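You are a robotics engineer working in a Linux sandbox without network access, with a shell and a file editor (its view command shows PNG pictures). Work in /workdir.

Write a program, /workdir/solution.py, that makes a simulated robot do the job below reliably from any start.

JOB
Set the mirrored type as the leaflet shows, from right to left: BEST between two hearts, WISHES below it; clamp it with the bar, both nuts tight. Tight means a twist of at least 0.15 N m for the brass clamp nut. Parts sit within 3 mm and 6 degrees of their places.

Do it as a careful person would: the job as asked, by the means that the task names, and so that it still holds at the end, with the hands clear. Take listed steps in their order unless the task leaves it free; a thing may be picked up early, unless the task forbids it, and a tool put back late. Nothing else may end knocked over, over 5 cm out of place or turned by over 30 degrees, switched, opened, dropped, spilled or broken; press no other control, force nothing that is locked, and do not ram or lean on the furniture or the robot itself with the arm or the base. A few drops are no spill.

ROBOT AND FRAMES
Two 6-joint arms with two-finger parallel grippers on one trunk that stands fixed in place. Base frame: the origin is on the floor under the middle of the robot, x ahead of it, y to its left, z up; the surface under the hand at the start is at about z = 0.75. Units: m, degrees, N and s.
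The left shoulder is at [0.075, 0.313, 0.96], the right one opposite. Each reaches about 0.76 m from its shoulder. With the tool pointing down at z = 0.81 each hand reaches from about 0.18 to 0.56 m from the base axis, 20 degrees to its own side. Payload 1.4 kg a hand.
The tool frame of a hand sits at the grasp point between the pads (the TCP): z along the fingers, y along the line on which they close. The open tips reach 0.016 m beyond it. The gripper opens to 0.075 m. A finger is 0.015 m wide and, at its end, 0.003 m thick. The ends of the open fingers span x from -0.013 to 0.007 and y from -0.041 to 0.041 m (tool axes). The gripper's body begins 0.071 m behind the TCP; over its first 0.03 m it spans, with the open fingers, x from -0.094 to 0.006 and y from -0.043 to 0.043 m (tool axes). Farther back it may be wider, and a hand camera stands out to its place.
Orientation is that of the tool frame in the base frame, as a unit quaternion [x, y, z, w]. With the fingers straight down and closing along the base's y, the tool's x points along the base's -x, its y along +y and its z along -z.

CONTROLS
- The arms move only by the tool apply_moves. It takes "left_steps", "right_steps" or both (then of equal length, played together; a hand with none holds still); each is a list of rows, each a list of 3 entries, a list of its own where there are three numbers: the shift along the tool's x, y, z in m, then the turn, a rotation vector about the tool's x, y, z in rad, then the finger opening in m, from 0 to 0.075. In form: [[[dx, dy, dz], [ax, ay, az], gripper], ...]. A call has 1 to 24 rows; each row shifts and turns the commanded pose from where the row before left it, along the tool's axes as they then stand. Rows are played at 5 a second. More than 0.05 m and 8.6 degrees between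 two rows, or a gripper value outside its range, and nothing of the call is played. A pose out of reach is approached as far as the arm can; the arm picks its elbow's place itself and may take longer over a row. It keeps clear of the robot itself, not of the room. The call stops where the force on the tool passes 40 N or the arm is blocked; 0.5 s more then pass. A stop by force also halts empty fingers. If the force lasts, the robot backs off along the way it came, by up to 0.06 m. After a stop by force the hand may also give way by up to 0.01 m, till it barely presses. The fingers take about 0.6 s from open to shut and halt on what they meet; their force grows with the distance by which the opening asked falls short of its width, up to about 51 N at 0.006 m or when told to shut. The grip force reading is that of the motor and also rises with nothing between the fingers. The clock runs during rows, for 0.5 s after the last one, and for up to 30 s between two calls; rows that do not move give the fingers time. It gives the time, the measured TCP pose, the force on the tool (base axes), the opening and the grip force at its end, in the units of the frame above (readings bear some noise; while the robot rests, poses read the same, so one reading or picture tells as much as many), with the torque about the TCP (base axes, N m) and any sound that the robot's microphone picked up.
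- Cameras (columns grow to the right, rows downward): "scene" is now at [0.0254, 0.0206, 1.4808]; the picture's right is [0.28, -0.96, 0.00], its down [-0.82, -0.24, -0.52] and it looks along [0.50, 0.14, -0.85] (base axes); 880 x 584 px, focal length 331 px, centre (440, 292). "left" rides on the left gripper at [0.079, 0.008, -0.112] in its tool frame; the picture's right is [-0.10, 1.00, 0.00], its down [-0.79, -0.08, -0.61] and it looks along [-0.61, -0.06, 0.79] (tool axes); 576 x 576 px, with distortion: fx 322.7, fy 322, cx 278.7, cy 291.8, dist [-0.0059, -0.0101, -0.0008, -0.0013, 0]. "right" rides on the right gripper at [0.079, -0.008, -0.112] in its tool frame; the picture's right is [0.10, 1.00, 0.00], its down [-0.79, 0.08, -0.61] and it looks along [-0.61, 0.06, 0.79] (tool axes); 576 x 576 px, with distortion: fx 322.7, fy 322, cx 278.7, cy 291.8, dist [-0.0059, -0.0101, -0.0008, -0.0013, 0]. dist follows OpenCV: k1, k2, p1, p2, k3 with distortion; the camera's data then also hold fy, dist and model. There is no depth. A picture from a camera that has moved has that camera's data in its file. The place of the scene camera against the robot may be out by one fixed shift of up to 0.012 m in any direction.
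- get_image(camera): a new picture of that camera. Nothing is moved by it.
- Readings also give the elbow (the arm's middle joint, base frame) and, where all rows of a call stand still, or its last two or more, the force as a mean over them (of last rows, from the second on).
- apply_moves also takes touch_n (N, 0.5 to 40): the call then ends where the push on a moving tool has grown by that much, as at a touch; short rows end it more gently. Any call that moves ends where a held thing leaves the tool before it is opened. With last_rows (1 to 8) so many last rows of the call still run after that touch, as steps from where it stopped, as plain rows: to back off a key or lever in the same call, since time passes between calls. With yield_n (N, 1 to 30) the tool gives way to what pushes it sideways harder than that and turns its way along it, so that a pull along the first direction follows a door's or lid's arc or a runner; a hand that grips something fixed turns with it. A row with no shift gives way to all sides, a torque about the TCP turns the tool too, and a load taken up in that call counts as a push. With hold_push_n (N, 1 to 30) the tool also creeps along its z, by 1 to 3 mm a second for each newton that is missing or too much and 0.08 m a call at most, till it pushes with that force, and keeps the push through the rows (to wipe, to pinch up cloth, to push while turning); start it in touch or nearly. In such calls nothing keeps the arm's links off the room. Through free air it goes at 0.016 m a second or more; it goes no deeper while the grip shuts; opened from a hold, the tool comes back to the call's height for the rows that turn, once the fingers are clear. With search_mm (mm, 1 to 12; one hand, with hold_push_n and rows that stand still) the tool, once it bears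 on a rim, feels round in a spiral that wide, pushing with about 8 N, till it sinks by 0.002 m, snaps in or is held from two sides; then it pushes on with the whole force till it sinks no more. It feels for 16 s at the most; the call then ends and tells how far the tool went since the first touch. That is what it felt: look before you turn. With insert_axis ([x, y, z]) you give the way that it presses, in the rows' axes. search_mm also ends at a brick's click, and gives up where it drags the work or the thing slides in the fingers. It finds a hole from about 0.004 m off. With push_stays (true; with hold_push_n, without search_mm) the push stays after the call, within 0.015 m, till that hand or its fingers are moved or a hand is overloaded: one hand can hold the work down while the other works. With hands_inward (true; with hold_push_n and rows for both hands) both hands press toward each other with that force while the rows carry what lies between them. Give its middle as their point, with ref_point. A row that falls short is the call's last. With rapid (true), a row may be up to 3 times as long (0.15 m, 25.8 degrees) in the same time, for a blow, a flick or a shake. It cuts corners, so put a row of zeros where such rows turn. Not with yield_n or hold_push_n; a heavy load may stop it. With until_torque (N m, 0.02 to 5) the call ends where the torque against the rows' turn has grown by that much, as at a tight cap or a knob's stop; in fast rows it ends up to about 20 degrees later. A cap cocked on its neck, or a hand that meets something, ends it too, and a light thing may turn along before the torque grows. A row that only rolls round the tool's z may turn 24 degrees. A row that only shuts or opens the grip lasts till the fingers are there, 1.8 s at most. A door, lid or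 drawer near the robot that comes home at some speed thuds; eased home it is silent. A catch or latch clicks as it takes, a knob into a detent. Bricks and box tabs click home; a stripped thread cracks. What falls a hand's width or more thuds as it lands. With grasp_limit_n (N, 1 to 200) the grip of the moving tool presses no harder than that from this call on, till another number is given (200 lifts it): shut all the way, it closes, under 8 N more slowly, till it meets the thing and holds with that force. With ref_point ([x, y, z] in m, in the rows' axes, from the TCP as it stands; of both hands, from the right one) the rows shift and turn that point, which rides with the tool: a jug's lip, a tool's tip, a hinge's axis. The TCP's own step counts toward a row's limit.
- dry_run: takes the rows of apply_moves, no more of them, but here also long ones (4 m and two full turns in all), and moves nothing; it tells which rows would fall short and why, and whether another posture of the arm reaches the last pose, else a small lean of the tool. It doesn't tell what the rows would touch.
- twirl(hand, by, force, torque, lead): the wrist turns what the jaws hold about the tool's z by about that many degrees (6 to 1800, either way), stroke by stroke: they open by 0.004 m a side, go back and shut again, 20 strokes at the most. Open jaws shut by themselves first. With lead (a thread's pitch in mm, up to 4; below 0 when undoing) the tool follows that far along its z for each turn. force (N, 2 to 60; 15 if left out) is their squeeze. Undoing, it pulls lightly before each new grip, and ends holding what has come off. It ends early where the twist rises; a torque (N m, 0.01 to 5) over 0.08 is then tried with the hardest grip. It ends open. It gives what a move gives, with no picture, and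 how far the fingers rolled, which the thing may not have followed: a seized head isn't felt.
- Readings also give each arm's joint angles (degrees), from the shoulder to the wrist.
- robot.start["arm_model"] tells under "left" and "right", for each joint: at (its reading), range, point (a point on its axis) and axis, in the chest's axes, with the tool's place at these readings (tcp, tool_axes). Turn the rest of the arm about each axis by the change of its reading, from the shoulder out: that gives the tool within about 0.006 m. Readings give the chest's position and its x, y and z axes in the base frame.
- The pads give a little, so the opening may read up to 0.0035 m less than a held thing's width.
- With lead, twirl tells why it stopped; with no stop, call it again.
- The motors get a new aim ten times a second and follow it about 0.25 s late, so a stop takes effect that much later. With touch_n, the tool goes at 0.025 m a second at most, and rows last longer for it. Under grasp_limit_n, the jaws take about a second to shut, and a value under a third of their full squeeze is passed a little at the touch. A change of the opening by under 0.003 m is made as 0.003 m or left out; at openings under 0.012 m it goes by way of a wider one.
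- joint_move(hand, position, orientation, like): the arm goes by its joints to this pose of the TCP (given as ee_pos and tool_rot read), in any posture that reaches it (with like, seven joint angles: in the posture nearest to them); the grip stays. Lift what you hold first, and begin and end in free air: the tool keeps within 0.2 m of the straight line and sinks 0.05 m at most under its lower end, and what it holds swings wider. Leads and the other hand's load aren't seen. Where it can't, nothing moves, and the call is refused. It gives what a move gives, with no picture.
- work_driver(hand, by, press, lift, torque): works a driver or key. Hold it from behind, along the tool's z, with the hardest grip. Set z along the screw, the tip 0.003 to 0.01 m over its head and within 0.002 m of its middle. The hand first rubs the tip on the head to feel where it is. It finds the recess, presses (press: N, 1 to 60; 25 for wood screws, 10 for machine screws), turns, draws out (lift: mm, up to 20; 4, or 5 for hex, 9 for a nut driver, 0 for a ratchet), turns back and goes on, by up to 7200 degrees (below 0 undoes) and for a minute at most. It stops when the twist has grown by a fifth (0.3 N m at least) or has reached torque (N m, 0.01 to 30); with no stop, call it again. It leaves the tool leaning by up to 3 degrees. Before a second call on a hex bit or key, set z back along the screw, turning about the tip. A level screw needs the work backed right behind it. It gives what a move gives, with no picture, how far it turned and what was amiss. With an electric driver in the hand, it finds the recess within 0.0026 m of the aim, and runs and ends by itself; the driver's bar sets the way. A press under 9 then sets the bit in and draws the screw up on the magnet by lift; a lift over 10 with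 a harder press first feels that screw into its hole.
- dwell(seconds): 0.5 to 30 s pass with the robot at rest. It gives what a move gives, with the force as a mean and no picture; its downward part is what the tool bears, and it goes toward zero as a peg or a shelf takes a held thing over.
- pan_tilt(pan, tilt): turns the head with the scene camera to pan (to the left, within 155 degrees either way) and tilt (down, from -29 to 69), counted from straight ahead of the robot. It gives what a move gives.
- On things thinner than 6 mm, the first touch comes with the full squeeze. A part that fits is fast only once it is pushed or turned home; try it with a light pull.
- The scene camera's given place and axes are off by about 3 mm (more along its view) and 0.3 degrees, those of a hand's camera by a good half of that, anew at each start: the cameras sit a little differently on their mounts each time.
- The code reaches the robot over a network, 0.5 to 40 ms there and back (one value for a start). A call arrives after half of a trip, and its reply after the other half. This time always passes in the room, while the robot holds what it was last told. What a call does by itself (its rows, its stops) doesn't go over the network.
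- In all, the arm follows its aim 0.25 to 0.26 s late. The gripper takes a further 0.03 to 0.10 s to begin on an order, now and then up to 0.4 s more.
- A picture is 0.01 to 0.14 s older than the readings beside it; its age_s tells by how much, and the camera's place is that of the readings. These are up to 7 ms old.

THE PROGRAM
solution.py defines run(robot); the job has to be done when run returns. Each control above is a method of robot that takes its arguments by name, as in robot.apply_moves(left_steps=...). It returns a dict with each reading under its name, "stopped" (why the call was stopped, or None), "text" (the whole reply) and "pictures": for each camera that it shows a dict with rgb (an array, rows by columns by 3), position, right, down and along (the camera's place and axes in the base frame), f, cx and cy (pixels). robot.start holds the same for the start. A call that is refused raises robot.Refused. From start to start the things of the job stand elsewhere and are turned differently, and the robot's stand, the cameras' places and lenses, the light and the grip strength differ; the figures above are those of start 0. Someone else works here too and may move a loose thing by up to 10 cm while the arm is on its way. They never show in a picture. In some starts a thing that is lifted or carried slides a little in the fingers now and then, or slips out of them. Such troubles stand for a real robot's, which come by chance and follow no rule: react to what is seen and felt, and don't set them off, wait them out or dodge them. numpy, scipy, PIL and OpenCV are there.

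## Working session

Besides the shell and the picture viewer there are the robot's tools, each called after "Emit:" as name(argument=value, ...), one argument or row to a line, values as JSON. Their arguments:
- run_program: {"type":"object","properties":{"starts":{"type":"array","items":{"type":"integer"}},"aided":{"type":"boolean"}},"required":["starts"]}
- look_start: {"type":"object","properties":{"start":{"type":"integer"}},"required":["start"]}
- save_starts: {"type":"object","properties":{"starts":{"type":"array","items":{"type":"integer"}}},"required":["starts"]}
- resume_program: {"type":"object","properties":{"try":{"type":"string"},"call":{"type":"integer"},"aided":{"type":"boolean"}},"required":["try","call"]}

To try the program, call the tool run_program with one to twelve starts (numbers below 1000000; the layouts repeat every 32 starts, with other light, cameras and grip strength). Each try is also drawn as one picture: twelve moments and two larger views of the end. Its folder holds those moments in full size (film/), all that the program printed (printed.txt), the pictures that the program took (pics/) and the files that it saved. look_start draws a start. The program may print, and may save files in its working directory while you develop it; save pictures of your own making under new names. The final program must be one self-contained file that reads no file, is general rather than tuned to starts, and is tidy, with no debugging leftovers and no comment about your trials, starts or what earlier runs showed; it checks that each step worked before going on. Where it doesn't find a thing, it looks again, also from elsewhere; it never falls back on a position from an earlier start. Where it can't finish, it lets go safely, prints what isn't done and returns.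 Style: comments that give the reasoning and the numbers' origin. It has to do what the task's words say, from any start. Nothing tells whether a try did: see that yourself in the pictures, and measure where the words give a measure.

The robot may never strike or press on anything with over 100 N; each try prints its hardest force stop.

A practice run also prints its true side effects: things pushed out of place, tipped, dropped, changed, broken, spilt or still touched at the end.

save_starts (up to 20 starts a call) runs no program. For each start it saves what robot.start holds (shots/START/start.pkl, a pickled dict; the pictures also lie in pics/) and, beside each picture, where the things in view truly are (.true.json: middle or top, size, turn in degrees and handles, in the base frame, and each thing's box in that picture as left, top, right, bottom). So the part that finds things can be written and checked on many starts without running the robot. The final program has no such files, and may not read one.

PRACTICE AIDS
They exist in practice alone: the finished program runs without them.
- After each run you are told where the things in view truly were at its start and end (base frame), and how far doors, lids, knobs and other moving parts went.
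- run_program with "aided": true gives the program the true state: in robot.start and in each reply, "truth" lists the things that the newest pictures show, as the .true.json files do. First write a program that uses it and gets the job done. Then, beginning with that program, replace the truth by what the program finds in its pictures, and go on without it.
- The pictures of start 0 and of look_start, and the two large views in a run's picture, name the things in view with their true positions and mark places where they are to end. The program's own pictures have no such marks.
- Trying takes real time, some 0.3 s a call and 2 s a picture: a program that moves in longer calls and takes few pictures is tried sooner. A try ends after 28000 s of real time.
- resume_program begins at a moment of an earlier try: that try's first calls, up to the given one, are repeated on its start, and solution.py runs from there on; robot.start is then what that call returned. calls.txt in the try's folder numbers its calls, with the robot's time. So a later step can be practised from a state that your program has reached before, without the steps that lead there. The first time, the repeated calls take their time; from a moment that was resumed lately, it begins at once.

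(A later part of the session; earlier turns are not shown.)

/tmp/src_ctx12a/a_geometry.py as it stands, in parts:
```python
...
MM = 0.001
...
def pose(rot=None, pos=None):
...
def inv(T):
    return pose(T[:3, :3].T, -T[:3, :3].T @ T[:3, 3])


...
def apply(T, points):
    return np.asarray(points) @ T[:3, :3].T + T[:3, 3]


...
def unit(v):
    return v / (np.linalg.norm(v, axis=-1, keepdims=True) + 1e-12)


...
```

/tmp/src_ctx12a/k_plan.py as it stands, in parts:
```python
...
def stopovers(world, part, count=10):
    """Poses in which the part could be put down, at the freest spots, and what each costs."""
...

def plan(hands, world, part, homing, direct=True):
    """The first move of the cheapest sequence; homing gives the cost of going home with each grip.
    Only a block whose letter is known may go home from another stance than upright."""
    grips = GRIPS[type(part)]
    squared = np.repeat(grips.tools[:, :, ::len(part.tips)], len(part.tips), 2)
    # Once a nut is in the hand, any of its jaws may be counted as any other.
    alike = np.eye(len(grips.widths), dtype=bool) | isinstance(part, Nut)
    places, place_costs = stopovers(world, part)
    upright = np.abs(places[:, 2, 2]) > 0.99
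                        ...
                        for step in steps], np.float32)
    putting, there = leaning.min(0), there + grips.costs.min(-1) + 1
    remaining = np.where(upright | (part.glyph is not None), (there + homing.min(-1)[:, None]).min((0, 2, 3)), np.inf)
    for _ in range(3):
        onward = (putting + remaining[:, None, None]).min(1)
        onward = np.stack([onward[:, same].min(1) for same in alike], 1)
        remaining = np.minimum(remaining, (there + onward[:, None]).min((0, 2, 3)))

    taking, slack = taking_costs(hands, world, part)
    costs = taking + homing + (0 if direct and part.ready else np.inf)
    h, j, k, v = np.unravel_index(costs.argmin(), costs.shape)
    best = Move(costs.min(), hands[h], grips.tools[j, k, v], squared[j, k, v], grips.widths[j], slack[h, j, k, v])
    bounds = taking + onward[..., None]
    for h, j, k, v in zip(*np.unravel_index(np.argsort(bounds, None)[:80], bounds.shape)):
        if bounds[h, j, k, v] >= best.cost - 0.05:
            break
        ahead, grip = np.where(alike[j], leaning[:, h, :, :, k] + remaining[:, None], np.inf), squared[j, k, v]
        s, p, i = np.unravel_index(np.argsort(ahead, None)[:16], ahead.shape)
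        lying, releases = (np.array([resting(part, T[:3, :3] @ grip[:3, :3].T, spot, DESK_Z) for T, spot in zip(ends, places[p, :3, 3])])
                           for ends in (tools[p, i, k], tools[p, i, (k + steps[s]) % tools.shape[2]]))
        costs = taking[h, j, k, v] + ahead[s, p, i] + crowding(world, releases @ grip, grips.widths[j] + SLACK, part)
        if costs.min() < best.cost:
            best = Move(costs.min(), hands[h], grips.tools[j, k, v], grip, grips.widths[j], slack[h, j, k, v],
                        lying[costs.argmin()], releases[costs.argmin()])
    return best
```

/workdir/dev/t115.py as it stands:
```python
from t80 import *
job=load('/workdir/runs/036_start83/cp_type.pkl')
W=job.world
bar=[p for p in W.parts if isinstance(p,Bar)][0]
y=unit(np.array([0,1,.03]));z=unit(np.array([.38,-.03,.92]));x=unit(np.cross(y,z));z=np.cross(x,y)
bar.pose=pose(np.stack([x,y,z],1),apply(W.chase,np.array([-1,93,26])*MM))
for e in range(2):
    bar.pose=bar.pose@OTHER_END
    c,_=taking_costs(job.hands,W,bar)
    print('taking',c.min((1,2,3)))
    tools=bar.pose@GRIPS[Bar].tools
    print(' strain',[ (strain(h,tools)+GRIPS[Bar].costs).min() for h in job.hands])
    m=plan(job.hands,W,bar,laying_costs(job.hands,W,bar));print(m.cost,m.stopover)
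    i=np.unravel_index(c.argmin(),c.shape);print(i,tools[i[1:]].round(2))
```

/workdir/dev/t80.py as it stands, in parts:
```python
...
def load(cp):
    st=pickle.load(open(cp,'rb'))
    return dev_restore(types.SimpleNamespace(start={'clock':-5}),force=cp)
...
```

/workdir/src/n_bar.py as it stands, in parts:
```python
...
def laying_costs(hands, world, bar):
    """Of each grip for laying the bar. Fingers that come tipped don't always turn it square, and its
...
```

```bash
cd /workdir; cat src/j_find.py
```

```text
# ---------------------------------------------------------------- finding parts in pictures

REACH_PX = 4.0      # an edge this far from the model's no longer counts
BORDER = 50         # pixels round the maps, so that a shifted model may hang over


def trace(view):
    """Gives the view its sharp edges, and for 8 directions a map of the nearness (0 to 255) of one."""
    if view.nearness is not None:
        return
    weighted = view.channels[..., :2] * np.float32([1.0, 0.85])
    gx, gy = (cv2.Sobel(weighted, cv2.CV_32F, *d, scale=0.125) for d in ((1, 0), (0, 1)))
    size = np.hypot(gx, gy)
    # A shadow's slope stays when it is blurred; a real edge's falls to half.
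    sharp = size - np.hypot(cv2.GaussianBlur(gx, (0, 0), 2.0), cv2.GaussianBlur(gy, (0, 0), 2.0))
    warm = sharp[..., 1] > sharp[..., 0]
    gx, gy, sharp = (np.where(warm, a[..., 1], a[..., 0]) for a in (gx, gy, sharp))
    grain = np.median(np.abs(sharp[view.free > 0])) * np.maximum(1.0, 90 / view.smooth[..., 1])
    view.edges = (cv2.Canny((gx * 4000).astype(np.int16), (gy * 4000).astype(np.int16), 60, 120, L2gradient=True) > 0) \
        & (sharp > 0.004 + 2.0 * grain) & (view.free > 0)
    direction = np.arctan2(gy, gx) / (np.pi / 8)
    maps = []
    for k in range(8):
        far = cv2.distanceTransform((~(view.edges & (np.abs((direction - k + 4) % 8 - 4) < 1.1))).astype(np.uint8), cv2.DIST_L2, 3)
        maps.append(np.where(view.free > 0, 255 * np.maximum(0, 1 - far / REACH_PX), UNKNOWN).astype(np.uint8))
    view.nearness = np.pad(maps, ((0, 0), (BORDER, BORDER), (BORDER, BORDER)), constant_values=UNKNOWN)


UNKNOWN = 100      # what a hidden edge counts: more than bare wood, less than a match


def nearness(view, points, tangents, shifts):
    """The nearness of a like edge for each point and each shift in whole pixels."""
    px = view.project(points)
    along = view.project(points + 0.2 * MM * tangents) - px
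    bins = np.rint(np.arctan2(along[:, 1], along[:, 0]) / (np.pi / 8) + 4).astype(int) % 8
    _, h, w = view.nearness.shape
    x, y = np.clip(np.rint(px).astype(int) + BORDER, 0, [w - 1, h - 1]).T
    return view.nearness.take(((bins * h + y) * w + x)[:, None] + (shifts[:, 1] * w + shifts[:, 0]), mode="clip")


def square(reach, step):
    line = np.arange(-int(reach / step + 1e-6), int(reach / step + 1e-6) + 1) * step
    return np.stack(np.meshgrid(line, line), -1).reshape(-1, 2)


def sweep(views, kind, poses, moves):
    """How well the kind's outline fits in each of the poses, shifted by each of the moves."""
    total, count, middle = np.zeros((len(poses), len(moves))), np.zeros(len(poses)), poses[:, :3, 3].mean(0)
    for view in views:
        eyes = np.einsum("nij,ni->nj", poses[:, :3, :3], view.camera[:3, 3] - poses[:, :3, 3])
        which, edge = np.nonzero(kind.visible(kind.coarse, eyes[:, None]))
        points, tangents = (np.einsum("nij,nj->ni", poses[which, :3, :3], kind.coarse[edge, k:k + 3]) for k in (0, 3))
        shifts = np.rint(view.project(middle + moves) - view.project(middle)).astype(int)
        values = nearness(view, points + poses[which, :3, 3], tangents, shifts)
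        total += np.add.reduceat(values, np.searchsorted(which, np.arange(len(poses))), dtype=np.uint16)
        count += np.bincount(which, minlength=len(poses))
    return total / count[:, None] / 255


# The face is sampled 7 mm beyond the letter: cut off by a poor pose, a T would read as I and an E as F.
FACE_STEP = 0.5 * MM
FACE_LINE = (np.arange(68) - 33.5) * FACE_STEP
FACE = np.stack(np.broadcast_arrays(FACE_LINE[:, None], FACE_LINE[None, :], 14.6 * MM), -1)
LETTER = np.s_[16:-16, 16:-16]      # the part of it that has to be in sight


def letter_template(outlines):
    sheet = np.full((42 * 8, 38 * 8), 255, np.uint8)      # 21 by 19 mm of the face, drawn 8 times as fine
    cv2.fillPoly(sheet, [np.rint(o[:, 1::-1] / FACE_STEP * 8 + [151.5, 167.5]).astype(np.int32) for o in outlines], 0)
    return cv2.GaussianBlur(cv2.resize(sheet, (38, 42), interpolation=cv2.INTER_AREA).astype(np.float32), (0, 0), 1.1)


TEMPLATES = {name: letter_template(outlines) for name, outlines in OUTLINES.items()}


def letter_match(face, glyph):
    """The match at shifts of a quarter step, fine enough for the H, whose crossbar is 0.3 mm off its middle."""
    return cv2.resize(cv2.matchTemplate(face, TEMPLATES[glyph], cv2.TM_CCOEFF_NORMED), None, fx=4, fy=4, interpolation=cv2.INTER_CUBIC)


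def read_letter(T, views):
    """The glyph, its match (1 is perfect), the pose with the glyph the right way up, and the weight of
    the evidence; the weight is 0 where no view shows the face. Seen at under 24 degrees, a W blurs into a heart."""
    names, matches, weight = list(TEMPLATES), np.zeros((2, len(TEMPLATES))), 0.0
    for view in views:
        sight = apply(inv(T), view.camera[:3, 3]) - EZ * LETTER_TOP * MM
        px = view.project(apply(T, FACE))
        if unit(sight)[2] > 0.4 and view.sees(px[LETTER], 1).mean() > 0.95:
            face = view.sample(view.smooth[..., 1], px)
            trust = (unit(sight)[2] * 0.2 / np.linalg.norm(sight)) ** 2
            matches += trust * np.array([[letter_match(image, name).max() for name in names] for image in (face, face[::-1, ::-1].copy())])
            weight += trust
    turned, best = np.unravel_index(matches.argmax(), matches.shape)
    return names[best], matches.max() / max(weight, 1e-6), T @ HALF_TURN if turned else T, weight


def relief(T, view):
    """How far, in percent, the brightness on this face of a nut strays from an even slope between its
    hole and its rim, wherever within 4 mm that is least. The plain face mostly has under 2, the collar
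    3 to 20, by where the light comes from."""
    spokes = np.array([ring(radius, 5, 60)[:, :3] for radius in np.arange(5, 9.6, 0.25)])
    light = np.log(view.sample(view.smooth[..., 1], view.project(apply(T, spokes + (square(4.2 * MM, 0.7 * MM) @ [EX, EY])[:, None, None]))))
    light = sum(np.roll(light, k, 2) for k in range(-3, 4)) / 7
    return 100 * np.percentile(np.abs((light[:, :-8] + light[:, 8:]) / 2 - light[:, 4:-4]).max(1), 75, axis=1).min()


def read_face(nut, view):
    """Turns the nut's frame over if this close view shows that its collar is on the other side."""
    eye = apply(inv(nut.pose), view.camera[:3, 3])
    T = nut.pose if eye[2] > 0 else nut.pose @ FLIP
    if abs(unit(eye)[2]) > 0.45 and view.sees(view.project(apply(T, ring(9, 5, 12)[:, :3]))).all():
        dbg('   relief %.1f' % relief(T, view), eye[2] > 0, nut.evidence)
        nut.pose = nut.pose @ nut.weigh(np.sign(eye[2]) * np.clip(3 * np.log(3.5 / relief(T, view)), -4, 4))


def support(part, views):
    """How well the views bear the part out, from 0 to 1: the share of its edges that show. Each view
    may be off by 2 pixels."""
    total, count, shifts = 0.0, 0.0, square(2, 1)
    for view in views:
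        edges = part.edges(apply(inv(part.pose), view.camera[:3, 3]))
        edges = edges[view.sees(view.project(apply(part.pose, edges[:, :3])))]
        if len(edges) < 25:
            continue
        values = nearness(view, apply(part.pose, edges[:, :3]), edges[:, 3:6] @ part.pose[:3, :3].T, shifts) / 255
        shares = np.clip(2.2 * values - 0.9, 0, 1).mean(0)
        total, count = total + shares.max() * len(edges), count + len(edges)
    return total / (count + 8)


def slid(views, T, reach=12):
    """A bar's pose, moved lengthwise by up to reach mm to where its ends fit best."""
    along = np.arange(-reach, reach + 0.1, 0.5)
    poses = np.array([T @ pose(pos=y * MM * EY) for y in along])
    return poses[np.argmax(sweep(views, Bar, poses, np.zeros((1, 3)))[:, 0] - 0.0005 * np.abs(along))]


def refine(part, views, sigma=loose(3, 8), radii=(4, 3, 2)):
    """Fits the part's pose, reads a block's letter, and returns the support."""
    prior = part.pose
    part.pose = fit_pose(views, part.edges, part.pose, sigma, radii)[0]
    if isinstance(part, Bar):
        part.pose = fit_pose(views, part.edges, slid(views, part.pose), sigma, (3, 2))[0]
    if isinstance(part, Block):
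        glyph, match, T, weight = read_letter(part.pose, views)
        # Right readings match by 0.9 or so, wrong ones by up to 0.76.
        if weight > max(0.1, 1.2 * part.evidence) and match > 0.77:
            part.glyph, part.evidence = glyph, weight
            part.pose = fit_pose(views, part.edges, T, sigma, (3, 2), prior=prior @ inv(part.pose) @ T)[0]
        elif weight > 0.5 and match < 0.7:
            return support(part, views) - 0.15
    return support(part, views)


def plain_floor(world, point):
    """The floor's height, or None where a part could lean on a step."""
    floors = world.floor(point + square(0.012, 0.012) @ [EX, EY])
    return None if np.ptp(floors) else floors[0]


def settled(part, world):
    """The part's pose, made to lie exactly in a stance that it is near. A nut's tilt may show 15
    degrees off, so it counts only beside a step."""
    T, within = part.pose.copy(), 8
    if isinstance(part, Nut):      # it looks the same in any turn about its axis, so x is made level
        x = unit(np.cross(EZ, T[:3, 2]) + 1e-3 * np.cross(T[:3, 1], T[:3, 2]))
        T[:3, :3] = np.stack([x, np.cross(T[:3, 2], x), T[:3, 2]], 1)
        T = T @ FLIP if T[2, 2] < 0 and not part.evidence else T      # till a close view shows its collar
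        within = 20 if plain_floor(world, T[:3, 3]) else 8
    for (stance, _), mirror in itertools.product(part.stances, SIGNS):
        level = stance[2] * [*mirror[:2], 1]
        if T[2, :3] @ level > np.cos(np.radians(within)):
            T[:3, :3] = T[:3, :3] @ rotation(np.cross(level, T[2, :3]))
    return T


def resting(kind, R, spot, floor):
    return pose(R, [spot[0], spot[1], floor - (kind.hull @ R[2]).min()])


def resting_poses(kind, world, spot, reach, step=10):
    """How a part of this kind can lie near the spot: flat, or leaning on an edge."""
    x, y, _ = apply(inv(world.chase), spot)
    beyond = {(-1, 0): -0.065 - x, (1, 0): x - 0.125, (0, 1): y - 0.33, (0, -1): -0.33 - y}
    floors = [(z, np.eye(3)) for z in np.unique(world.floor(spot + square(0.7 * reach, 0.7 * reach) @ [EX, EY]))]
    for out, gap in beyond.items():
        if gap == max(beyond.values()) and abs(gap - 0.012) < reach:
            axis = world.chase[:3, :3] @ np.cross(EZ, [*out, 0])
            floors += [(DESK_Z, about(axis, tilt)) for tilt in ((23,) if kind is Block else (25, 47))]
    if (np.abs([x, y]) < CHASE_HALF).all():      # with one edge in a pocket, or on the type
        floors += [(CHASE_Z - 5 * MM, world.chase[:3, :3] @ about(sign * axis, 20) @ world.chase[:3, :3].T)
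                   for axis in (EX, EY) for sign in (1, -1)]
    poses = []
    for (z, lean), (stance, period) in itertools.product(floors, kind.stances):
        for yaw in range(0, max(period, 1), step):
            R = lean @ about(EZ, yaw) @ stance
            poses.append(resting(kind, R, spot, z))
    return np.array(poses)


def showing(views, spot, most=4):
    """The views that show the spot's surroundings, the most complete and nearest first."""
    around = spot + np.column_stack([square(0.02, 0.01), np.zeros(25)])
    seen = [(view.sees(view.project(around)).mean(), np.linalg.norm(view.camera[:3, 3] - spot), view) for view in views]
    return [view for share, away, view in sorted(seen, key=lambda s: s[1] / (s[0] + 0.01) ** 2) if share > 0.6 and away < 0.42][:most]


def reread(block, views, world):
    """Corrects a letter that these views, two or more, show to be another."""
    views, trial = showing(views, block.pose[:3, 3]), copy.copy(block)
    trial.glyph, trial.evidence = None, 0.0
    for view in views:
        trace(view)
    if len(views) > 1 and refine(trial, views) > 0.55 and trial.glyph not in (None, block.glyph):
        dbg('   reread', block.name, trial.name)
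        block.pose, block.glyph, block.evidence = settled(trial, world), trial.glyph, trial.evidence


def warmth(part, views):
    """The colour that the part shows. Wood and brass are warm; patterns in the carpet or the paper aren't."""
    inner = apply(part.pose, 0.7 * part.hull)
    return np.median([np.percentile(np.log(view.sample(view.smooth, view.project(inner))) @ MIX[:, 1], 60) for view in views])


def identify(views, world, spot, kinds=(Block, Nut), reach=0.018):
    """The part that fits best near the spot, and its support."""
    views, best = showing(views, spot), (0.0, None)
    moves = np.column_stack([square(reach, 2 * MM), np.zeros(len(square(reach, 2 * MM)))])
    for kind in kinds if views else ():
        poses = resting_poses(kind, world, spot, reach)
        scores = sweep(views, kind, poses, moves)
        tried = []
        for k in np.argsort(-scores.max(1)):
            T = shifted(poses[k], moves[scores[k].argmax()])
            if scores[k].max() < max(0.42, scores.max() - 0.1) or len(tried) == (6 if kind is Block else 2):
                break
            if all(min(angle(T, other), angle(T @ HALF_TURN, other)) > 13 or distance(T, other) > 6 * MM for other in tried):
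                tried.append(T)
                part = kind(T)
                part.screens = world.type_boxes
                merit = refine(part, views) * (warmth(part, views) > kind.warmth)
                best = max(best, (merit, part), key=lambda b: b[0])
    return best


def clutter(view, world, parts):
    """The length of unexplained edge per area round each pixel, in 1/pixel."""
    trace(view)
    clean = view.without(world.scenery)
    # The chase is grey but for its arrow, so what is warmer in colour there lies on it.
    top = view.without(placed(world.chase, [box((-44, -124, -1), (44, 124, 0))]), 0).free < view.free
    if top.any():
        warm = np.log(view.smooth[top]) @ MIX[:, 1]
        top[top] = warm > np.percentile(warm, 10) + 0.4
        clean.free |= cv2.dilate(top.astype(np.uint8), np.ones((7, 7), np.uint8)) & view.free
        clean.hide(apply(world.chase, ARROW), 6)
    for part in parts:
        clean.hide(apply(part.pose, part.hull), 5)
    for line in world.lines:
        local = apply(inv(view.camera), line)
        cv2.polylines(clean.free, [np.rint(view.pixels(local[local[:, 2] > 0.03])).astype(np.int32)], False, 0, 9)
    return cv2.GaussianBlur((view.edges * clean.free).astype(np.float32), (0, 0), 11)


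def discover(views, world, spots, log=None):
    """Adds to the world the parts that the views show near these spots."""
    cells = np.unique(np.rint((spots[:, None, :2] + square(0.02, 0.004)).reshape(-1, 2) / 0.004), axis=0) * 0.004
    cells = cells @ [EX, EY]
    cells = cells[apply(inv(world.chase), cells)[:, 0] > DESK_FRONT + 0.008]
    cells[:, 2] = np.maximum(world.floor(cells) + 0.009, DESK_Z + 0.018)
    pixels = [view.project(cells) for view in views]
    ranges = np.array([np.linalg.norm(cells - view.camera[:3, 3], axis=1) for view in views])
    seen = np.array([view.sees(px, 10) for view, px in zip(views, pixels)]) & (ranges < 0.42)
    untried, found, busy = np.ones(len(cells), bool), [], None
    for _ in range(40):
        if busy is None:
            busy = np.array([view.sample(clutter(view, world, world.parts), px) * view.focal[0] for view, px in zip(views, pixels)])
            busy = (np.sqrt(busy / ranges * MM) * seen).sum(0) ** 2 / (seen.sum(0) + 0.2) ** 2
        best = np.argmax(busy * untried)
        if busy[best] * untried[best] < 0.03:
            break
        merit, part = identify(views, world, cells[best])
        apart = part is not None and all(distance(part.pose, other.pose) > 0.016 for other in world.parts)
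        if log is not None: log.append((busy[best], cells[best], merit, part, apart))
        if merit > 0.55 and apart:
            part.pose = settled(part, world)
            lying = resting(part, part.pose[:3, :3], part.pose[:3, 3], plain_floor(world, part.pose[:3, 3]) or 0.0)
            part.pose = lying if distance(lying, part.pose) < 4.5 * MM else part.pose
            part.merit = merit - 0.1 * sum(distance(part.pose, doubt) < 0.012 for doubt in world.doubts)
            world.parts.append(part)
            found.append(part)
            busy = None
        untried &= np.linalg.norm(cells - cells[best], axis=1) > 0.014
    return found
```

```bash
cd /workdir/dev; cat >> t115.py <<'E'
print([(p.name,(apply(inv(W.chase),p.pose[:3,3])*1000).round()) for p in W.parts if not p.home])
P,c=stopovers(W,bar);print(c);print((apply(inv(W.chase),P[:,:3,3])*1000).round()[::2])
print(laying_costs(job.hands,W,bar).min((1,2,3)))
E
python3 t115.py | tail -20; cat ../src/i_survey.py ../src/d_chase.py; for s in 74 86 67 68 82; do echo == $s; grep -n "FAIL\|changed" ../runs/036_start$s/dev.txt; done
```

```text
taking [1.38 2.62]
 strain [np.float64(0.36042254463421647), np.float64(0.7524204776459638)]
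inf None
(np.int64(0), np.int64(0), np.int64(31), np.int64(4)) [[-0.19  0.97 -0.16  0.5 ]
 [ 0.66  0.01 -0.75  0.09]
 [-0.72 -0.25 -0.65  0.81]
 [ 0.    0.    0.    1.  ]]
[('bar', array([-1., 93., 26.])), ('nut', array([  72., -344.,   -9.])), ('A block', array([ 33., 291.,   3.])), ('N block', array([-25., 182.,   3.])), ('F block', array([ 34., 181.,   3.])), ('nut', array([-125., -275.,  -16.]))]
[0.   0.   0.   0.   0.06 0.06 0.   0.   0.   0.   0.08 0.08 0.06 0.06 0.   0.   0.   0.   0.06 0.06]
[[-180.   30.  -17.]
 [-150.   90.  -17.]
 [-120.   30.  -17.]
 [-180.  150.  -17.]
 [-150.  210.  -17.]
 [-180.    0.  -17.]
 [-120.  150.  -17.]
 [-180.  270.  -17.]
 [-180.   90.  -17.]
 [-120.  270.  -17.]]
[0.73 0.54]
# ---------------------------------------------------------------- looking over the desk

def desk_grid(chase, xs, ys, step=0.03):
    """Points at a block's half height over this stretch of the chase's frame."""
    return apply(chase, [[x, y, 0.0] for x in np.arange(xs[0], xs[1] + 1e-6, step) for y in np.arange(ys[0], ys[1] + 1e-6, step)])


def look_over(hand, world, spots, times=3, most=12):
    """Takes pictures till each spot has shown so many times, each time from another side."""
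    targets = spots[np.unique(np.floor(spots[:, :2] / 0.06), axis=0, return_index=True)[1]]
    turns = [tool_down(*t) for t in itertools.product(range(-150, 151, 30), (-15, 0, 15, 30), (-20, 0, 20))]
    options = np.array([hand.viewpoint(np.zeros(3), R, away, 17) for R in turns for away in (0.22, 0.27)])
    options = np.concatenate([options + pose(np.zeros((3, 3)), target) * [[1], [1], [1], [0]] for target in targets])
    options = options[hand.room(options) > 8]
    options = options[np.random.default_rng(len(world.parts)).permutation(len(options))[:1200]]
    options = options[world.clearance(options, hand.gap, limit=0.04) > 0.025]
    if not len(options):
        return []
    cameras = options @ hand.camera_in_tool
    sights = spots - cameras[:, None, :3, 3]
    ranges = np.linalg.norm(sights, axis=2)
    free = cv2.erode(hand.blank.free, np.ones((41, 41), np.uint8), borderValue=0)
    px = np.clip(np.rint(hand.blank.pixels(sights @ cameras[:, :3, :3])).astype(int), 0, np.array(free.shape[::-1]) - 1)
    sights /= ranges[..., None]
    # Beyond 0.35 m a letter's stroke is under 4 pixels wide; in a flat view things hide each other.
    worth = free[px[..., 1], px[..., 0]] * (ranges < 0.35) * (sights[..., 2] < -0.6) * np.minimum(1, 0.28 / ranges)
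    need, chosen = np.full(len(spots), float(times)), []
    while len(chosen) < most:
        gain = worth @ np.where(need > 0.3, need, 0) ** 1.5
        best = gain.argmax()
        if gain[best] < 0.5 + 0.04 * len(spots):
            break
        chosen.append(options[best])
        need -= worth[best]
        worth = worth * np.where(worth[best] > 0, np.minimum(1, np.linalg.norm(sights - sights[best], axis=2) / 0.35), 1)
    views = []
    while chosen:
        nearest = np.abs(hand.joints(np.array(chosen))[0] - hand.q).max(1).argmin()
        hand.travel(chosen.pop(nearest), world)
        views.append(hand.look())
    return views
# ---------------------------------------------------------------- the chase
# Sizes were measured in close pictures. The chase's frame lies in the middle of its top face,
# x along the red arrow (the letters' up), y to the left.

DESK_Z, BOARD_Z, CHASE_Z, STUD_TOP_Z, TYPE_TOP_Z = 0.750, 0.759, 0.771, 0.792, 0.795
DESK_FRONT = -255 * MM
CHASE_HALF = np.array([45, 125]) * MM
POCKET_HALF = np.array([15.3, 10.35]) * MM
POCKETS = [np.array([x, (k - 2.5) * 24, 0]) * MM for x in (22, -22) for k in range(6)]
TEXT = ["heart", "B", "E", "S", "T", "heart", "W", "I", "S", "H", "E", "S"]   # as POCKETS: from the right
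STUD_Y = 108 * MM
ARROW = np.array([[19.25, 94.45, 0], [27, 94.45, 0], [27, 88.5, 0], [38, 98, 0],
                  [27, 107.5, 0], [27, 101.55, 0], [19.25, 101.55, 0]]) * MM


def chase_edges(step=4 * MM, filled=()):
    """A function that gives the chase's edge points for a camera at a given place."""
    fixed = [edge_points(ARROW, REDDER, step / 2, trim=1 * MM)]
    fixed += [edge_points(rectangle(*POCKET_HALF, 0, *place[:2]), DARKER, step, trim=2 * MM)
              for k, place in enumerate(POCKETS) if k not in filled]
    rim = rectangle(*CHASE_HALF, 0)
    sides = [(a, np.cross(unit(b - a), EZ), edge_points([a, b], GREYER, step, False, 8 * MM))
             for a, b in zip(rim, np.roll(rim, -1, 0))]

    def visible(eye):
        # A side that faces the camera is as grey as the top, so its upper edge doesn't show.
        return np.concatenate(fixed + [points for a, out, points in sides if (eye - a) @ out < 0])
    return visible


def search_picture(view, guesses, reach, coarse=chase_edges(10 * MM)):
    """The three poses, each a guess shifted by up to reach pixels, in which these edges fit best."""
    maps = edge_maps(view, (DARKER, GREYER, REDDER), 1)
    found = []
    for guess in guesses:
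        scores, shifts = shift_scores(view, maps, guess, coarse(apply(inv(guess), view.camera[:3, 3])), reach, 2)
        down, right = np.unravel_index(scores.argmax(), scores.shape)
        found.append((scores.max(), moved_in_picture(view, guess, shifts[[right, down]])))
    return [T for _, T in sorted(found, key=lambda f: -f[0])[:3]]
== 74
163:   FAIL: the W block didn't go into its pocket
242:   changed: the E block lies otherwise than it seemed
282:   FAIL: the bar is out of reach
289:   FAIL: the bar is out of reach
296:   FAIL: the bar is out of reach
== 86
11:   changed: the W block lies otherwise than it seemed
13:   changed: the heart block lies otherwise than it seemed
88:   FAIL: the T block isn't where it should be
110:   changed: the heart block lies otherwise than it seemed
146:   changed: the I block lies otherwise than it seemed
178:   FAIL: the H block isn't where it should be
243:   changed: the bar lies otherwise than it seemed
247:   FAIL: the right hand was stopped: stopped in row 3 (right hand): the held thing left the tool; the commanded pose is now the measured one
== 67
82:   changed: the T block lies otherwise than it seemed
172:   FAIL: the H block isn't where it should be
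175:   changed: the H block lies otherwise than it seemed
217:   FAIL: the block isn't where it should be
220:   changed: the S block lies otherwise than it seemed
== 68
90:   changed: the I block lies otherwise than it seemed
92:   changed: the heart block lies otherwise than it seemed
193:   changed: the E block lies otherwise than it seemed
343:   FAIL: the fingers didn't close on the nut
381:   FAIL: the right hand was stopped: stopped in row 2 (right hand): the held thing left the tool; the commanded pose is now the measured one
== 82
45:   FAIL: the E block isn't where it should be
92:   FAIL: the T block isn't where it should be
118:   changed: the W block lies otherwise than it seemed
120:   changed: the heart block lies otherwise than it seemed
```

```bash
cd /workdir; sed -n 275,312p runs/036_start74/dev.txt | grep -v "chase \[" | cut -c1-220; echo; sed -n 238,256p runs/036_start86/dev.txt | cut -c1-220; echo; sed -n 335,395p runs/036_start68/dev.txt | grep -v "chase \[" | cut -c1-220; cat src/o_nuts.py
```

```text
   SET 11 [('s', [-1, 1, 0], 0, -90.0)]
CHECKPOINT fill11 t=886.0
   misses 0:0.4 1:0.3 2:0.3 3:0.2 4:0.3 5:0.6 6:0.3 7:0.3 8:0.2 9:0.4 10:0.3 11:0.2
CHECKPOINT type t=893.5
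   FAIL: the bar is out of reach
   misses 0:1.0 1:0.5 2:0.4 3:0.3 4:0.1 5:0.8 6:0.9 7:0.5 8:0.3 9:0.5 10:0.3 11:0.3
   found []
   bar 0.56 [124.81  95.02 -22.67] [-0.01  1.    0.01] [-0.19 -0.01  0.98]
   FAIL: the bar is out of reach
   misses 0:0.9 1:0.4 2:0.4 3:0.3 4:0.1 5:0.7 6:0.9 7:0.4 8:0.3 9:0.4 10:0.3 11:0.3
   found []
   bar 0.57 [127.28  94.89 -24.35] [ 0.  1. -0.] [-0.29  0.    0.96]
   FAIL: the bar is out of reach
   misses 0:1.1 1:0.4 2:0.4 3:0.3 4:0.2 5:0.7 6:0.8 7:0.5 8:0.3 9:0.4 10:0.3 11:0.3
   found []
   bar 0.48 [116.81  94.98 -16.93] [0. 1. 0.] [ 0. -0.  1.]
   bar 0.80 [97.42 91.21  0.33] [ 0.  1. -0.] [-0.  0.  1.]
## bar left cost 4.51 at [97. 91.  0.] up [ 0. -0.  1.] z [ 0.34 -0.14 -0.93] w 19.2 home t=1069
   reached [-0.32  1.68  1.28]
   took 0.82 [ 1.34  0.25 -1.72] 0.1 0.0187
   held 0.7248707664884134
   hover [ 1.92 -1.38 26.84] [ 0.96  0.66 56.41] [-7.87 -0.32 -0.23] 0.0187 [([0, 3, 45], 8, -91.0)]
   land [-1.32 -0.38 12.77] [-1.27  1.73 42.9 ] [-8.02  0.22 -0.  ] 0.0187 [([-3, 2, 32], 8, -91.0)]
   level [-1.86 -1.64  8.48] [-0.55 -1.26 21.12] [-3.36  0.41  0.34] 0.0187 [([-1, 3, 32], 11, -90.0)]
   press [-1.88 -1.13  8.46] [-1.93 -1.07 13.38] [-1.31  0.38 -0.02] 0.0187 [([-2, 3, 32], 11, -90.0)]

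   chase [-0.01 -0.72 -0.87] 0.84 868 1
   chase [-0.39  1.94 -0.24] 0.81 886 1
   misses 0:0.7 1:0.4 2:0.3 3:0.1 4:0.3 5:0.3 6:0.6 7:0.9 8:0.3 9:0.4 10:0.4 11:0.2
CHECKPOINT type t=819.0
## bar right cost 3.66 at [ 97. -92.  -0.] up [-0. -0.  1.] z [ 0.34  0.07 -0.94] w 19.2 home t=819
   changed: the bar lies otherwise than it seemed
## bar right cost 4.66 at [ 99. -92.   1.] up [-0. -0.  1.] z [ 0.17  0.14 -0.98] w 19.2 home t=822
   reached [-1.56  0.73 -0.62]
   STOP stopped in row 3 (right hand): the held thing left the tool; the commanded pose is now the measured one [-0.02, -0.03, -0.02] 
   FAIL: the right hand was stopped: stopped in row 3 (right hand): the held thing left the tool; the commanded pose is now the measured one
   bar 0.78 [96.14 88.4   0.17] [ 0.03  1.   -0.  ] [0. 0. 1.]
## bar right cost 3.50 at [ 91. -96.   1.] up [-0.  0.  1.] z [ 0.34  0.07 -0.94] w 19.2 home t=863
   reached [-0.81 -1.81 -0.08]
   took 0.82 [-1.39  1.02 -1.85] 0.1 0.0189
   held 0.7438585434173677
   chase [-1.97  0.78 -0.8 ] 0.78 568 1
   hover [-0.04  0.42 24.15] [ 0.01 -1.82 55.22] [-8.27 -0.2   0.  ] 0.0189 [([-1, 1, 42], 9, -90.0)]
   land [-0.43  0.95 21.71] [-0.03 -1.34 53.12] [-8.36 -0.14 -0.1 ] 0.0189 [([-1, 1, 40], 9, -91.0)]
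   held 0.7890371148459393

   stroke 11 15.59 149.2 [-0.92  0.15 16.03] dq6 0.44 M 0.1 53.3 0.0223  None
   shut 1 -0.9 -0.4 [-0.06  1.86 15.75] dq6 0.07 M 0.0 53.9 0.0221  None
   stroke 12 15.51 29.0 [ 1.14  0.43 15.94] dq6 0.67 M 0.05 53.5 0.0221  None
   stroke 12 15.42 58.7 [ 1.86 -1.02 15.83] dq6 0.97 M 0.12 53.0 0.0221  None
   stroke 12 15.34 89.0 [ 1.89 -0.64 15.78] dq6 0.64 M 0.16 52.6 0.0221  None
   stroke 12 15.26 119.2 [ 0.37 -2.83 15.85] dq6 0.64 M 0.08 53.0 0.0221  None
   stroke 12 15.17 149.4 [-0.6  -2.2  16.19] dq6 0.41 M 0.1 52.8 0.0221  None
   shut 0 0.5 -1.5 [ 1.6   5.5  13.58] dq6 0.84 M 0.3 53.2 0.0236  None
   FAIL: the fingers didn't close on the nut
   misses 0:0.3 1:0.3 2:0.4 3:0.4 4:0.3 5:0.5 6:0.4 7:0.7 8:0.4 9:0.3 10:0.2 11:0.4
   found []
## turn 1 left 150 [ 0.09  0.15 -0.98] [-1.22 -2.11 13.79] t=1256
   shut 0 -0.4 -0.3 [ 0.22  0.35 17.4 ] dq6 0.10 M 0.01 53.4 0.0227  None
   stroke 0 15.09 29.5 [-0.13  0.02 17.66] dq6 0.20 M 0.04 52.5 0.0227  None
   stroke 0 15.01 59.1 [-0.41 -0.24 17.78] dq6 0.65 M 0.1 52.5 0.0227  None
   stroke 0 14.92 89.2 [-0.54 -0.21 17.53] dq6 0.57 M 0.05 52.6 0.0227  None
   stroke 0 14.84 118.8 [-0.06  0.64 16.99] dq6 0.75 M 0.09 53.8 0.0225  None
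   stroke 0 14.76 148.9 [ 0.01  0.5  17.06] dq6 0.61 M 0.13 53.3 0.0227  None
   shut 0 1.1 -0.3 [-0.44  0.34 17.76] dq6 0.08 M 0.0 52.6 0.0227  None
   stroke 1 14.67 28.8 [-1.67 -0.77 17.6 ] dq6 1.09 M 0.2 53.3 0.0227  None
   stroke 1 14.64 40.2 [-1.24 -0.59 17.69] dq6 1.63 M 0.15 52.4 0.0227  None
   stroke 1 14.61 51.6 [-1.21 -0.59 17.88] dq6 2.18 M 0.24 53.5 0.0227  None
   stroke 1 14.57 63.1 [-1.42 -0.1  18.11] dq6 2.64 M 0.31 52.6 0.0227  None
   stroke 1 14.54 74.8 [-1.11  0.19 17.39] dq6 2.88 M 0.42 52.8 0.0227  None
   shut 0 -0.8 -0.0 [ 0.28  1.08 17.09] dq6 -0.27 M -0.01 53.1 0.0223  None
   stroke 2 14.51 8.6 [ 0.68  1.93 17.26] dq6 2.65 M 0.41 52.8 0.0221  None
   end 10.8 [-0.98  2.   55.7 ] dq6 0.60 M 0.05 0.1 0.0382 [([-1, 1, 6], 0, -90.0), ([0, 109, 14], 0, 99.0)] None
CHECKPOINT screw1True t=1290.8
## turn -1 right 120 [ 0.    0.34 -0.94] [ 0.   -4.79 13.16] t=1290
   shut 2 0.1 0.2 [ 1.76 -0.72 17.56] dq6 -0.09 M -0.03 53.3 0.0225  None
   stroke 0 15.32 28.8 [ 0.7  -0.04 17.67] dq6 1.19 M 0.19 52.9 0.0225  None
   stroke 0 15.28 40.6 [ 0.86 -0.39 17.77] dq6 1.43 M 0.15 52.6 0.0225  None
   stroke 0 15.25 52.5 [ 0.76 -0.4  17.92] dq6 1.53 M 0.12 53.3 0.0225  None
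   stroke 0 15.22 64.2 [-0.35  1.08 16.94] dq6 1.58 M 0.21 52.7 0.0225  None
   stroke 0 15.18 76.4 [ 0.04  0.91 17.18] dq6 1.39 M 0.25 53.6 0.0225  None
   stroke 0 15.15 88.1 [ 0.08  1.31 17.14] dq6 1.70 M 0.21 53.2 0.0225  None
   shut 1 0.6 -0.3 [ 1.28  0.35 19.46] dq6 0.26 M 0.07 52.8 0.0227  None
   STOP stopped in row 2 (right hand): the held thing left the tool; the commanded pose is now the measured one [-0.03, -0.03, 0.01] 
   FAIL: the right hand was stopped: stopped in row 2 (right hand): the held thing left the tool; the commanded pose is now the measured one
   misses 0:0.4 1:0.3 2:0.4 3:0.4 4:0.2 5:0.9 6:0.6 7:0.4 8:0.3 9:0.3 10:0.3 11:0.3
   found []
## turn -1 right 120 [ 0.    0.34 -0.94] [ 0.   -4.79 13.16] t=1363
   shut 0 1.1 -0.0 [ 1.33 -0.57 16.84] dq6 0.09 M -0.01 52.4 0.0227  None
   stroke 0 15.12 10.6 [-0.09  1.44 17.24] dq6 1.22 M 0.32 52.7 0.0227  None
   stroke 0 15.08 22.4 [ 0.81 -0.6  17.28] dq6 1.63 M 0.07 52.4 0.0227  None
   stroke 0 15.05 34.3 [ 0.4   0.16 16.97] dq6 1.56 M 0.25 53.0 0.0227  None
# ---------------------------------------------------------------- the nuts
# A hand that points straight down hardly reaches the studs, so it may lean, and it turns the nut in
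# strokes round the stud's axis rather than round its own. Heights are those of a nut's middle.

NUT_START = STUD_HEIGHT + 5      # mm; it lies on the stud's tip
NUT_CAUGHT = 20.8                # the tip has centred it, and it lies on the thread's first turn
NUT_SEAT = BAR_SEAT + 8 + 5      # it lies on the bar
PITCH = 1.0                      # mm a turn
NUT_WIDTH = 24 * MM
TIGHT = 0.28                     # N m as read; 0.15 are asked for, and friction adds 0.05 to 0.1
JAW_STEP = 15                    # degrees between a nut's jaws


def on_stud(side, height, yaw=0.0, aside=(0, 0)):
    """A nut's pose in the chase's frame; aside is in mm and turns with it."""
    return pose(about(EZ, yaw), [0, side * STUD_Y, height * MM]) @ pose(pos=np.array([*aside, 0]) * MM)


def strokes(costs):
    """From costs by hand and heading, those of clockwise strokes by length (1 to 10 steps), hand and first heading."""
    worst = np.maximum.accumulate([np.roll(costs, step, 1) for step in range(11)])[1:]
    return worst + (3.0 / np.arange(1, 11)).reshape(-1, *[1] * costs.ndim)


def arc(start, end):
    """The turns of a stroke's rows, the first being that of its beginning."""
    return np.linspace(start, end, int(abs(end - start) / 7.6) + 2)


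def starting_costs(hands, world, nut, side):
    """Of each grip for putting the nut on the stud and giving it a first stroke."""
    T = world.chase @ on_stud(side, NUT_CAUGHT)
    costs = grip_costs(hands, world, nut, T) + 1.5 * obliqueness(hands[0], T @ GRIPS[Nut].tools) ** 2
    return strokes(costs).min((0, 2), keepdims=True)[0] + 0 * GRIPS[Nut].widths[:, None, None]


def start_nut(hand, world, side):
    """Puts the nut over the stud and gives it a first stroke."""
    nut = hand.part
    hand.grip = pose(about(EZ, -heading(hand.grip[:3, 0]))) @ hand.grip      # the nut's x now points to the camera
    tools = np.array([world.chase @ on_stud(side, NUT_CAUGHT, yaw) @ hand.grip for yaw in range(0, 360, JAW_STEP)])
    costs = strokes((strain(hand, tools) + crowding(world, tools, hand.width + SLACK, nut))[None])[:, 0]
    if not np.isfinite(costs.min()):
        raise Failure("there is no room to put the nut on")
    steps, first = np.unravel_index(costs.argmin(), costs.shape)
    first, length = first * JAW_STEP, (steps + 1) * JAW_STEP
    dbg('   first stroke', first, length, costs.min())

    def tool(height, turn, aside=(0, 0)):
        return world.seen @ on_stud(side, height, first - turn, aside) @ hand.grip

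    def pressing(push, *where):
        return hand.bearing(tool(*where), apply(world.seen, [0, side * STUD_Y, STUD_HEIGHT * MM]), -push * EZ)

    def place(T):
        return (inv(world.seen @ on_stud(side, 0, first)) @ T @ inv(hand.grip))[:3, 3] / MM

    def note_(tag):
        rel = inv(world.seen) @ hand.pose @ inv(hand.grip)
        dbg('   ' + tag, (rel[:3, 3] - [0, side * STUD_Y, 0]) * 1000, rel[:3, 2], '%.1f' % heading(rel[:3, 0]), hand.opening, hand.reply[hand.name + '_ft_torque'], truth(hand, 'nut'), hand.reply.get('sound'))

    hand.travel(tool(NUT_START + 25, 0), world)
    missed = []
    for _ in range(14):
        aside = next_aim(missed)
        for height in (16, 9):
            hand.steer(tool(NUT_START + height, 0, aside))
        view = hand.look()
        dbg('   held', check_held(hand, view, world))
        see_chase(view, world, hand)
        hand.steer(tool(NUT_START + 3, 0, aside))
        note_('hover')
        hand.play([pressing(push, NUT_START + height, 0, aside) for height, push in ((1, 0), (-1, 0), (-2, 1), (-3, 2), (-3, 2.5))])
        note_('land')
        landing = hand.pose
        try:
            hand.play([pressing(2.5, NUT_START - 3, turn, aside) for turn in arc(0, length)[1:]])
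            note_('forth')
            # A nut that has taken the thread doesn't follow a light pull. The joints' friction eats 5 to 11 mm
            # of that, so it is longer where the nut seems to have stayed on the tip.
            turned, pull = hand.pose, 13 * MM if place(hand.pose)[2] < NUT_CAUGHT + 1.4 else 20 * MM
            hand.go(hand.biased(shifted(turned, pull * EZ)), shift=0.005)
        except Failure:
            let_go(hand, hand.width)      # it may be on its thread by now, and must not be pulled at
            raise
        note_('pull')
        if hand.pose[2, 3] < turned[2, 3] + 0.27 * pull:
            break
        hand.play(hand.line(hand.aim, hand.biased(tool(NUT_START + 20, length)), 0.01)
                  + [hand.joints(hand.biased(tool(NUT_START + 25, turn)))[0] for turn in arc(length, 0)[1:]])
        if place(turned)[2] < NUT_CAUGHT - 2:
            hand.grip = nut.weigh(-8) @ hand.grip
            raise Failure("the nut slides over the thread, so it is upside down")
        if place(turned)[2] > NUT_CAUGHT + 1.4:
            feel_range(hand, place(landing)[2] - NUT_START)
        missed.append(place(landing)[:2])
        dbg('   aim', aside, missed[-1])
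    else:
        raise Failure("the nut didn't go onto its stud")
    early = place(landing)[2] < (NUT_START + NUT_CAUGHT) / 2      # else it caught somewhere along the stroke
    nut.side, nut.height, nut.home = side, NUT_CAUGHT - PITCH * length / (360 if early else 720), True
    nut.pose = world.chase @ on_stud(side, nut.height)
    world.parts.append(nut)
    let_go(hand, hand.width)


def see_nut(views, world, side):
    """The nut that these views show on the stud, if any. It is home if it sits square on the thread."""
    for view in views:
        trace(view)
    nuts = [Nut(world.seen @ on_stud(side, height)) for height in (NUT_SEAT, NUT_SEAT + 3, NUT_CAUGHT, NUT_START)]
    for nut in nuts:
        nut.screens = world.type_boxes
        nut.merit = refine(nut, views, loose(2, 3)) * (warmth(nut, views) > Nut.warmth)
    nut = max(nuts, key=lambda nut: nut.merit)
    # The height shows up to 1.5 mm too great, which would have the nut run into its seat unawares.
    nut.side, nut.height = side, (inv(world.seen) @ nut.pose)[2, 3] / MM - 1.5
    nut.home = nut.height < NUT_CAUGHT + 1.5 and nut.pose[2, 2] > np.cos(np.radians(10))
    dbg('   see nut', ['%.2f' % n.merit for n in nuts], '%.1f' % nut.height, nut.pose[2, :3], nut.home)
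    return nut if nut.merit > 0.5 else None


def choose_strokes(hands, world, nut):
    """The hand, its grip at a stroke's beginning, and the stroke's length in degrees."""
    costs = strokes(grip_costs(hands, world, nut, world.chase @ on_stud(nut.side, NUT_CAUGHT)))
    if not np.isfinite(costs.min()):
        raise Failure("there is no room to turn the nut")
    steps, h, j, k, v = np.unravel_index(costs.argmin(), costs.shape)
    return hands[h], GRIPS[Nut].tools[j, k, v], (steps + 1) * JAW_STEP


def turn_nut(hand, world, nut, grip, length, down_to):
    """Turns the nut till it is tight or, by the count of its turns, down to that height."""
    gap = NUT_WIDTH + SLACK + 2 * MM
    # Fingers that reach below the bar's top shut on the bar. Their lowest corner keeps 2.8 mm over it,
    # and a little more while the nut is high.
    lowest = BAR_SEAT + 8 + 2.8 - apply(grip, finger_points(0, 1, [TIP / MM]))[:, 2].min() / MM

    def tool(turn, lift=0.0):
        return world.seen @ on_stud(nut.side, max(lowest + nut.rise, nut.height - 2.5) + lift, -turn) @ grip

    def take_hold():
        for _ in range(5):
            above = hand.steer(tool(0))
            if above < -1.2 * MM:
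                hand.steer(tool(0, 2), gap, by_way_of=[tool(0, 9)])
            elif above < 1.8 * MM:
                break
        hand.play([0.0])
        note_('shut %d %.1f' % (_, above * 1000))

    def check_hold():
        """The pads give by 1.1 to 2 mm on the nut, and by less than 0.5 mm with a finger on the bar."""
        given = NUT_WIDTH - hand.opening
        if not 0.5 * MM < given < 4 * MM:
            nut.rise += 1.0 if given < 4 * MM else 0.0
            let_go(hand, NUT_WIDTH)
            raise Lost(nut) if given > NUT_WIDTH / 2 else Failure("the fingers didn't close on the nut")

    def note_(tag):
        rel = inv(world.seen) @ hand.pose @ inv(grip)
        dbg('   ' + tag, '%.1f' % -heading(rel[:3, 0]), rel[:3, 3] * 1000 - [0, nut.side * 108, 0], 'dq6 %.2f' % np.degrees(hand.q - inverse(hand.name, hand.command)[0])[5], 'M', hand.reply[hand.name + '_ft_torque'][2], hand.reply[hand.name + '_gripper_force'], hand.opening, [t for t in truth(hand, 'clamp') if abs(t[0][1] - 108 * nut.side) < 9 or abs(t[0][1]) < 9] if tag[0] != 's' else '', hand.reply.get('sound'))

    hand.travel(tool(0, 36), world, gap)
    hand.steer(tool(0, 22))
    see_chase(hand.look(), world, hand)
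    for lift in (12, 2):
        hand.steer(tool(0, lift))
    for stroke in itertools.count():
        end, turn, loaded = min(length, (nut.height - down_to) / PITCH * 360), 0.0, 0
        # The seat is soft: the twist builds up over half a turn. There it is read every few degrees, and the
        # grip is taken anew before the fingers, which slip at 0.3 to 0.5 N m, have rolled off the rim.
        free = nut.height - PITCH * end / 360 > NUT_SEAT + 0.3
        take_hold()
        check_hold()
        while turn < end and loaded < 4 and nut.twist < TIGHT:
            turns = arc(turn, end if free else min(end, turn + (12 if max(nut.twists[-3:], default=0) > 0.17 else 30)))
            hand.play([hand.joints(hand.biased(tool(ahead)))[0] for ahead in turns[1:]])
            check_hold()
            turn = turns[-1]
            nut.twists += (hand.reply[hand.name + "_ft_torque"][2],)
            loaded += nut.twists[-1] > 0.17
            note_('stroke %d %.2f' % (stroke, nut.height - PITCH * turn / 360))
        nut.height -= PITCH * turn / 360
        if nut.twist >= TIGHT or nut.height < down_to + 0.05 or stroke > 30:
            break
        # The joints' friction eats 5 mm of the way up, and as much of the way down.
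        hand.steer(tool(0, 2), gap, by_way_of=[tool(back, 9) for back in arc(turn, 0)])
        if stroke % 5 == 4:
            see_chase(hand.look(), world, hand)
    hand.play([gap] + hand.line(hand.aim, lifted(hand.aim, HOVER), 0.015))
    note_('end')
```

```bash
cd /workdir/dev; cat > t116.py <<'E'
from t80 import *
import inspect
job=load('/workdir/runs/036_start83/cp_type.pkl')
W=job.world
bar=[p for p in W.parts if isinstance(p,Bar)][0]
y=unit(np.array([0,1,.03]));z=unit(np.array([.38,-.03,.92]));x=unit(np.cross(y,z));z=np.cross(x,y)
bar.pose=pose(np.stack([x,y,z],1),apply(W.chase,np.array([-1,93,26])*MM))
src=open('/workdir/src/k_plan.py').read()
src=src[src.index('def plan'):].replace("    taking, slack =","    print('remaining',remaining,'there',there.min((2,3)),'onward',onward.min((1,2)),above.mean())\n    taking, slack =").replace("        if costs.min() < best.cost","        print(h,j,k,v,bounds[h,j,k,v],ahead.min(),costs.min())\n        if costs.min() < best.cost")
import lib
exec(src,lib.__dict__)
print(lib.plan(job.hands,W,bar,laying_costs(job.hands,W,bar)).cost)
E
python3 t116.py | head -30
```

```text
remaining [1.88 1.93 1.99 1.75 1.99 1.99 1.96 1.75 1.75 1.75 1.77 1.97 1.85 1.75 1.78 1.75 1.99 1.75 1.75 1.75] there [[1.   1.   1.   1.   1.   1.   1.   1.   1.   1.   1.   1.   1.   1.   1.01 1.01 1.   1.   1.   1.  ]
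 [1.   1.   1.01 1.01 1.   1.   1.02 1.02 1.07 1.07 1.   1.   1.05 1.05 1.09 1.09 1.01 1.01 1.14 1.14]] onward [1.75 1.76] 0.25
0 0 31 4 3.280593066094002 1.8964755740581078 inf
0 0 32 6 3.2994105470834483 1.8471728396235032 inf
0 0 33 8 3.3371083252487512 1.8071804587362332 inf
0 1 3 4 3.3417605219489137 1.8071804587362332 inf
0 0 31 6 3.3945358932899756 1.8964755740581078 inf
0 0 34 10 3.398241584922013 1.7777135708002372 inf
0 0 31 15 3.4043901497170967 1.8964755740581078 inf
0 0 32 8 3.415110800297375 1.8471728396235032 inf
0 1 3 6 3.4207558683072907 1.8071804587362332 inf
0 0 32 17 3.4218539331523368 1.8471728396235032 inf
0 0 33 10 3.455240671678212 1.8071804587362332 inf
0 0 33 19 3.457480980949388 1.8071804587362332 inf
0 1 2 6 3.477854071266945 1.7777135708002372 inf
0 1 3 15 3.490234025291463 1.8071804587362332 inf
0 0 31 8 3.511905476047246 1.8964755740581078 inf
0 0 31 17 3.5145358932899757 1.8964755740581078 inf
0 0 34 21 3.518241584922013 1.7777135708002372 inf
0 0 32 10 3.533458763725317 1.8471728396235032 inf
0 1 3 17 3.5337111470125957 1.8071804587362332 inf
0 0 32 19 3.5351108002973746 1.8471728396235032 inf
0 1 3 8 3.546865423839297 1.8071804587362332 inf
0 0 33 21 3.5752406716782117 1.8071804587362332 inf
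0 1 2 17 3.592222162691167 1.7777135708002372 inf
0 1 2 8 3.6140683216751865 1.7777135708002372 inf
0 0 31 10 3.6305192527689414 1.8964755740581078 inf
0 0 31 19 3.6319054760472462 1.8964755740581078 inf
0 0 32 21 3.6534587637253173 1.8471728396235032 inf
0 1 3 19 3.659735690410241 1.8071804587362332 inf
```

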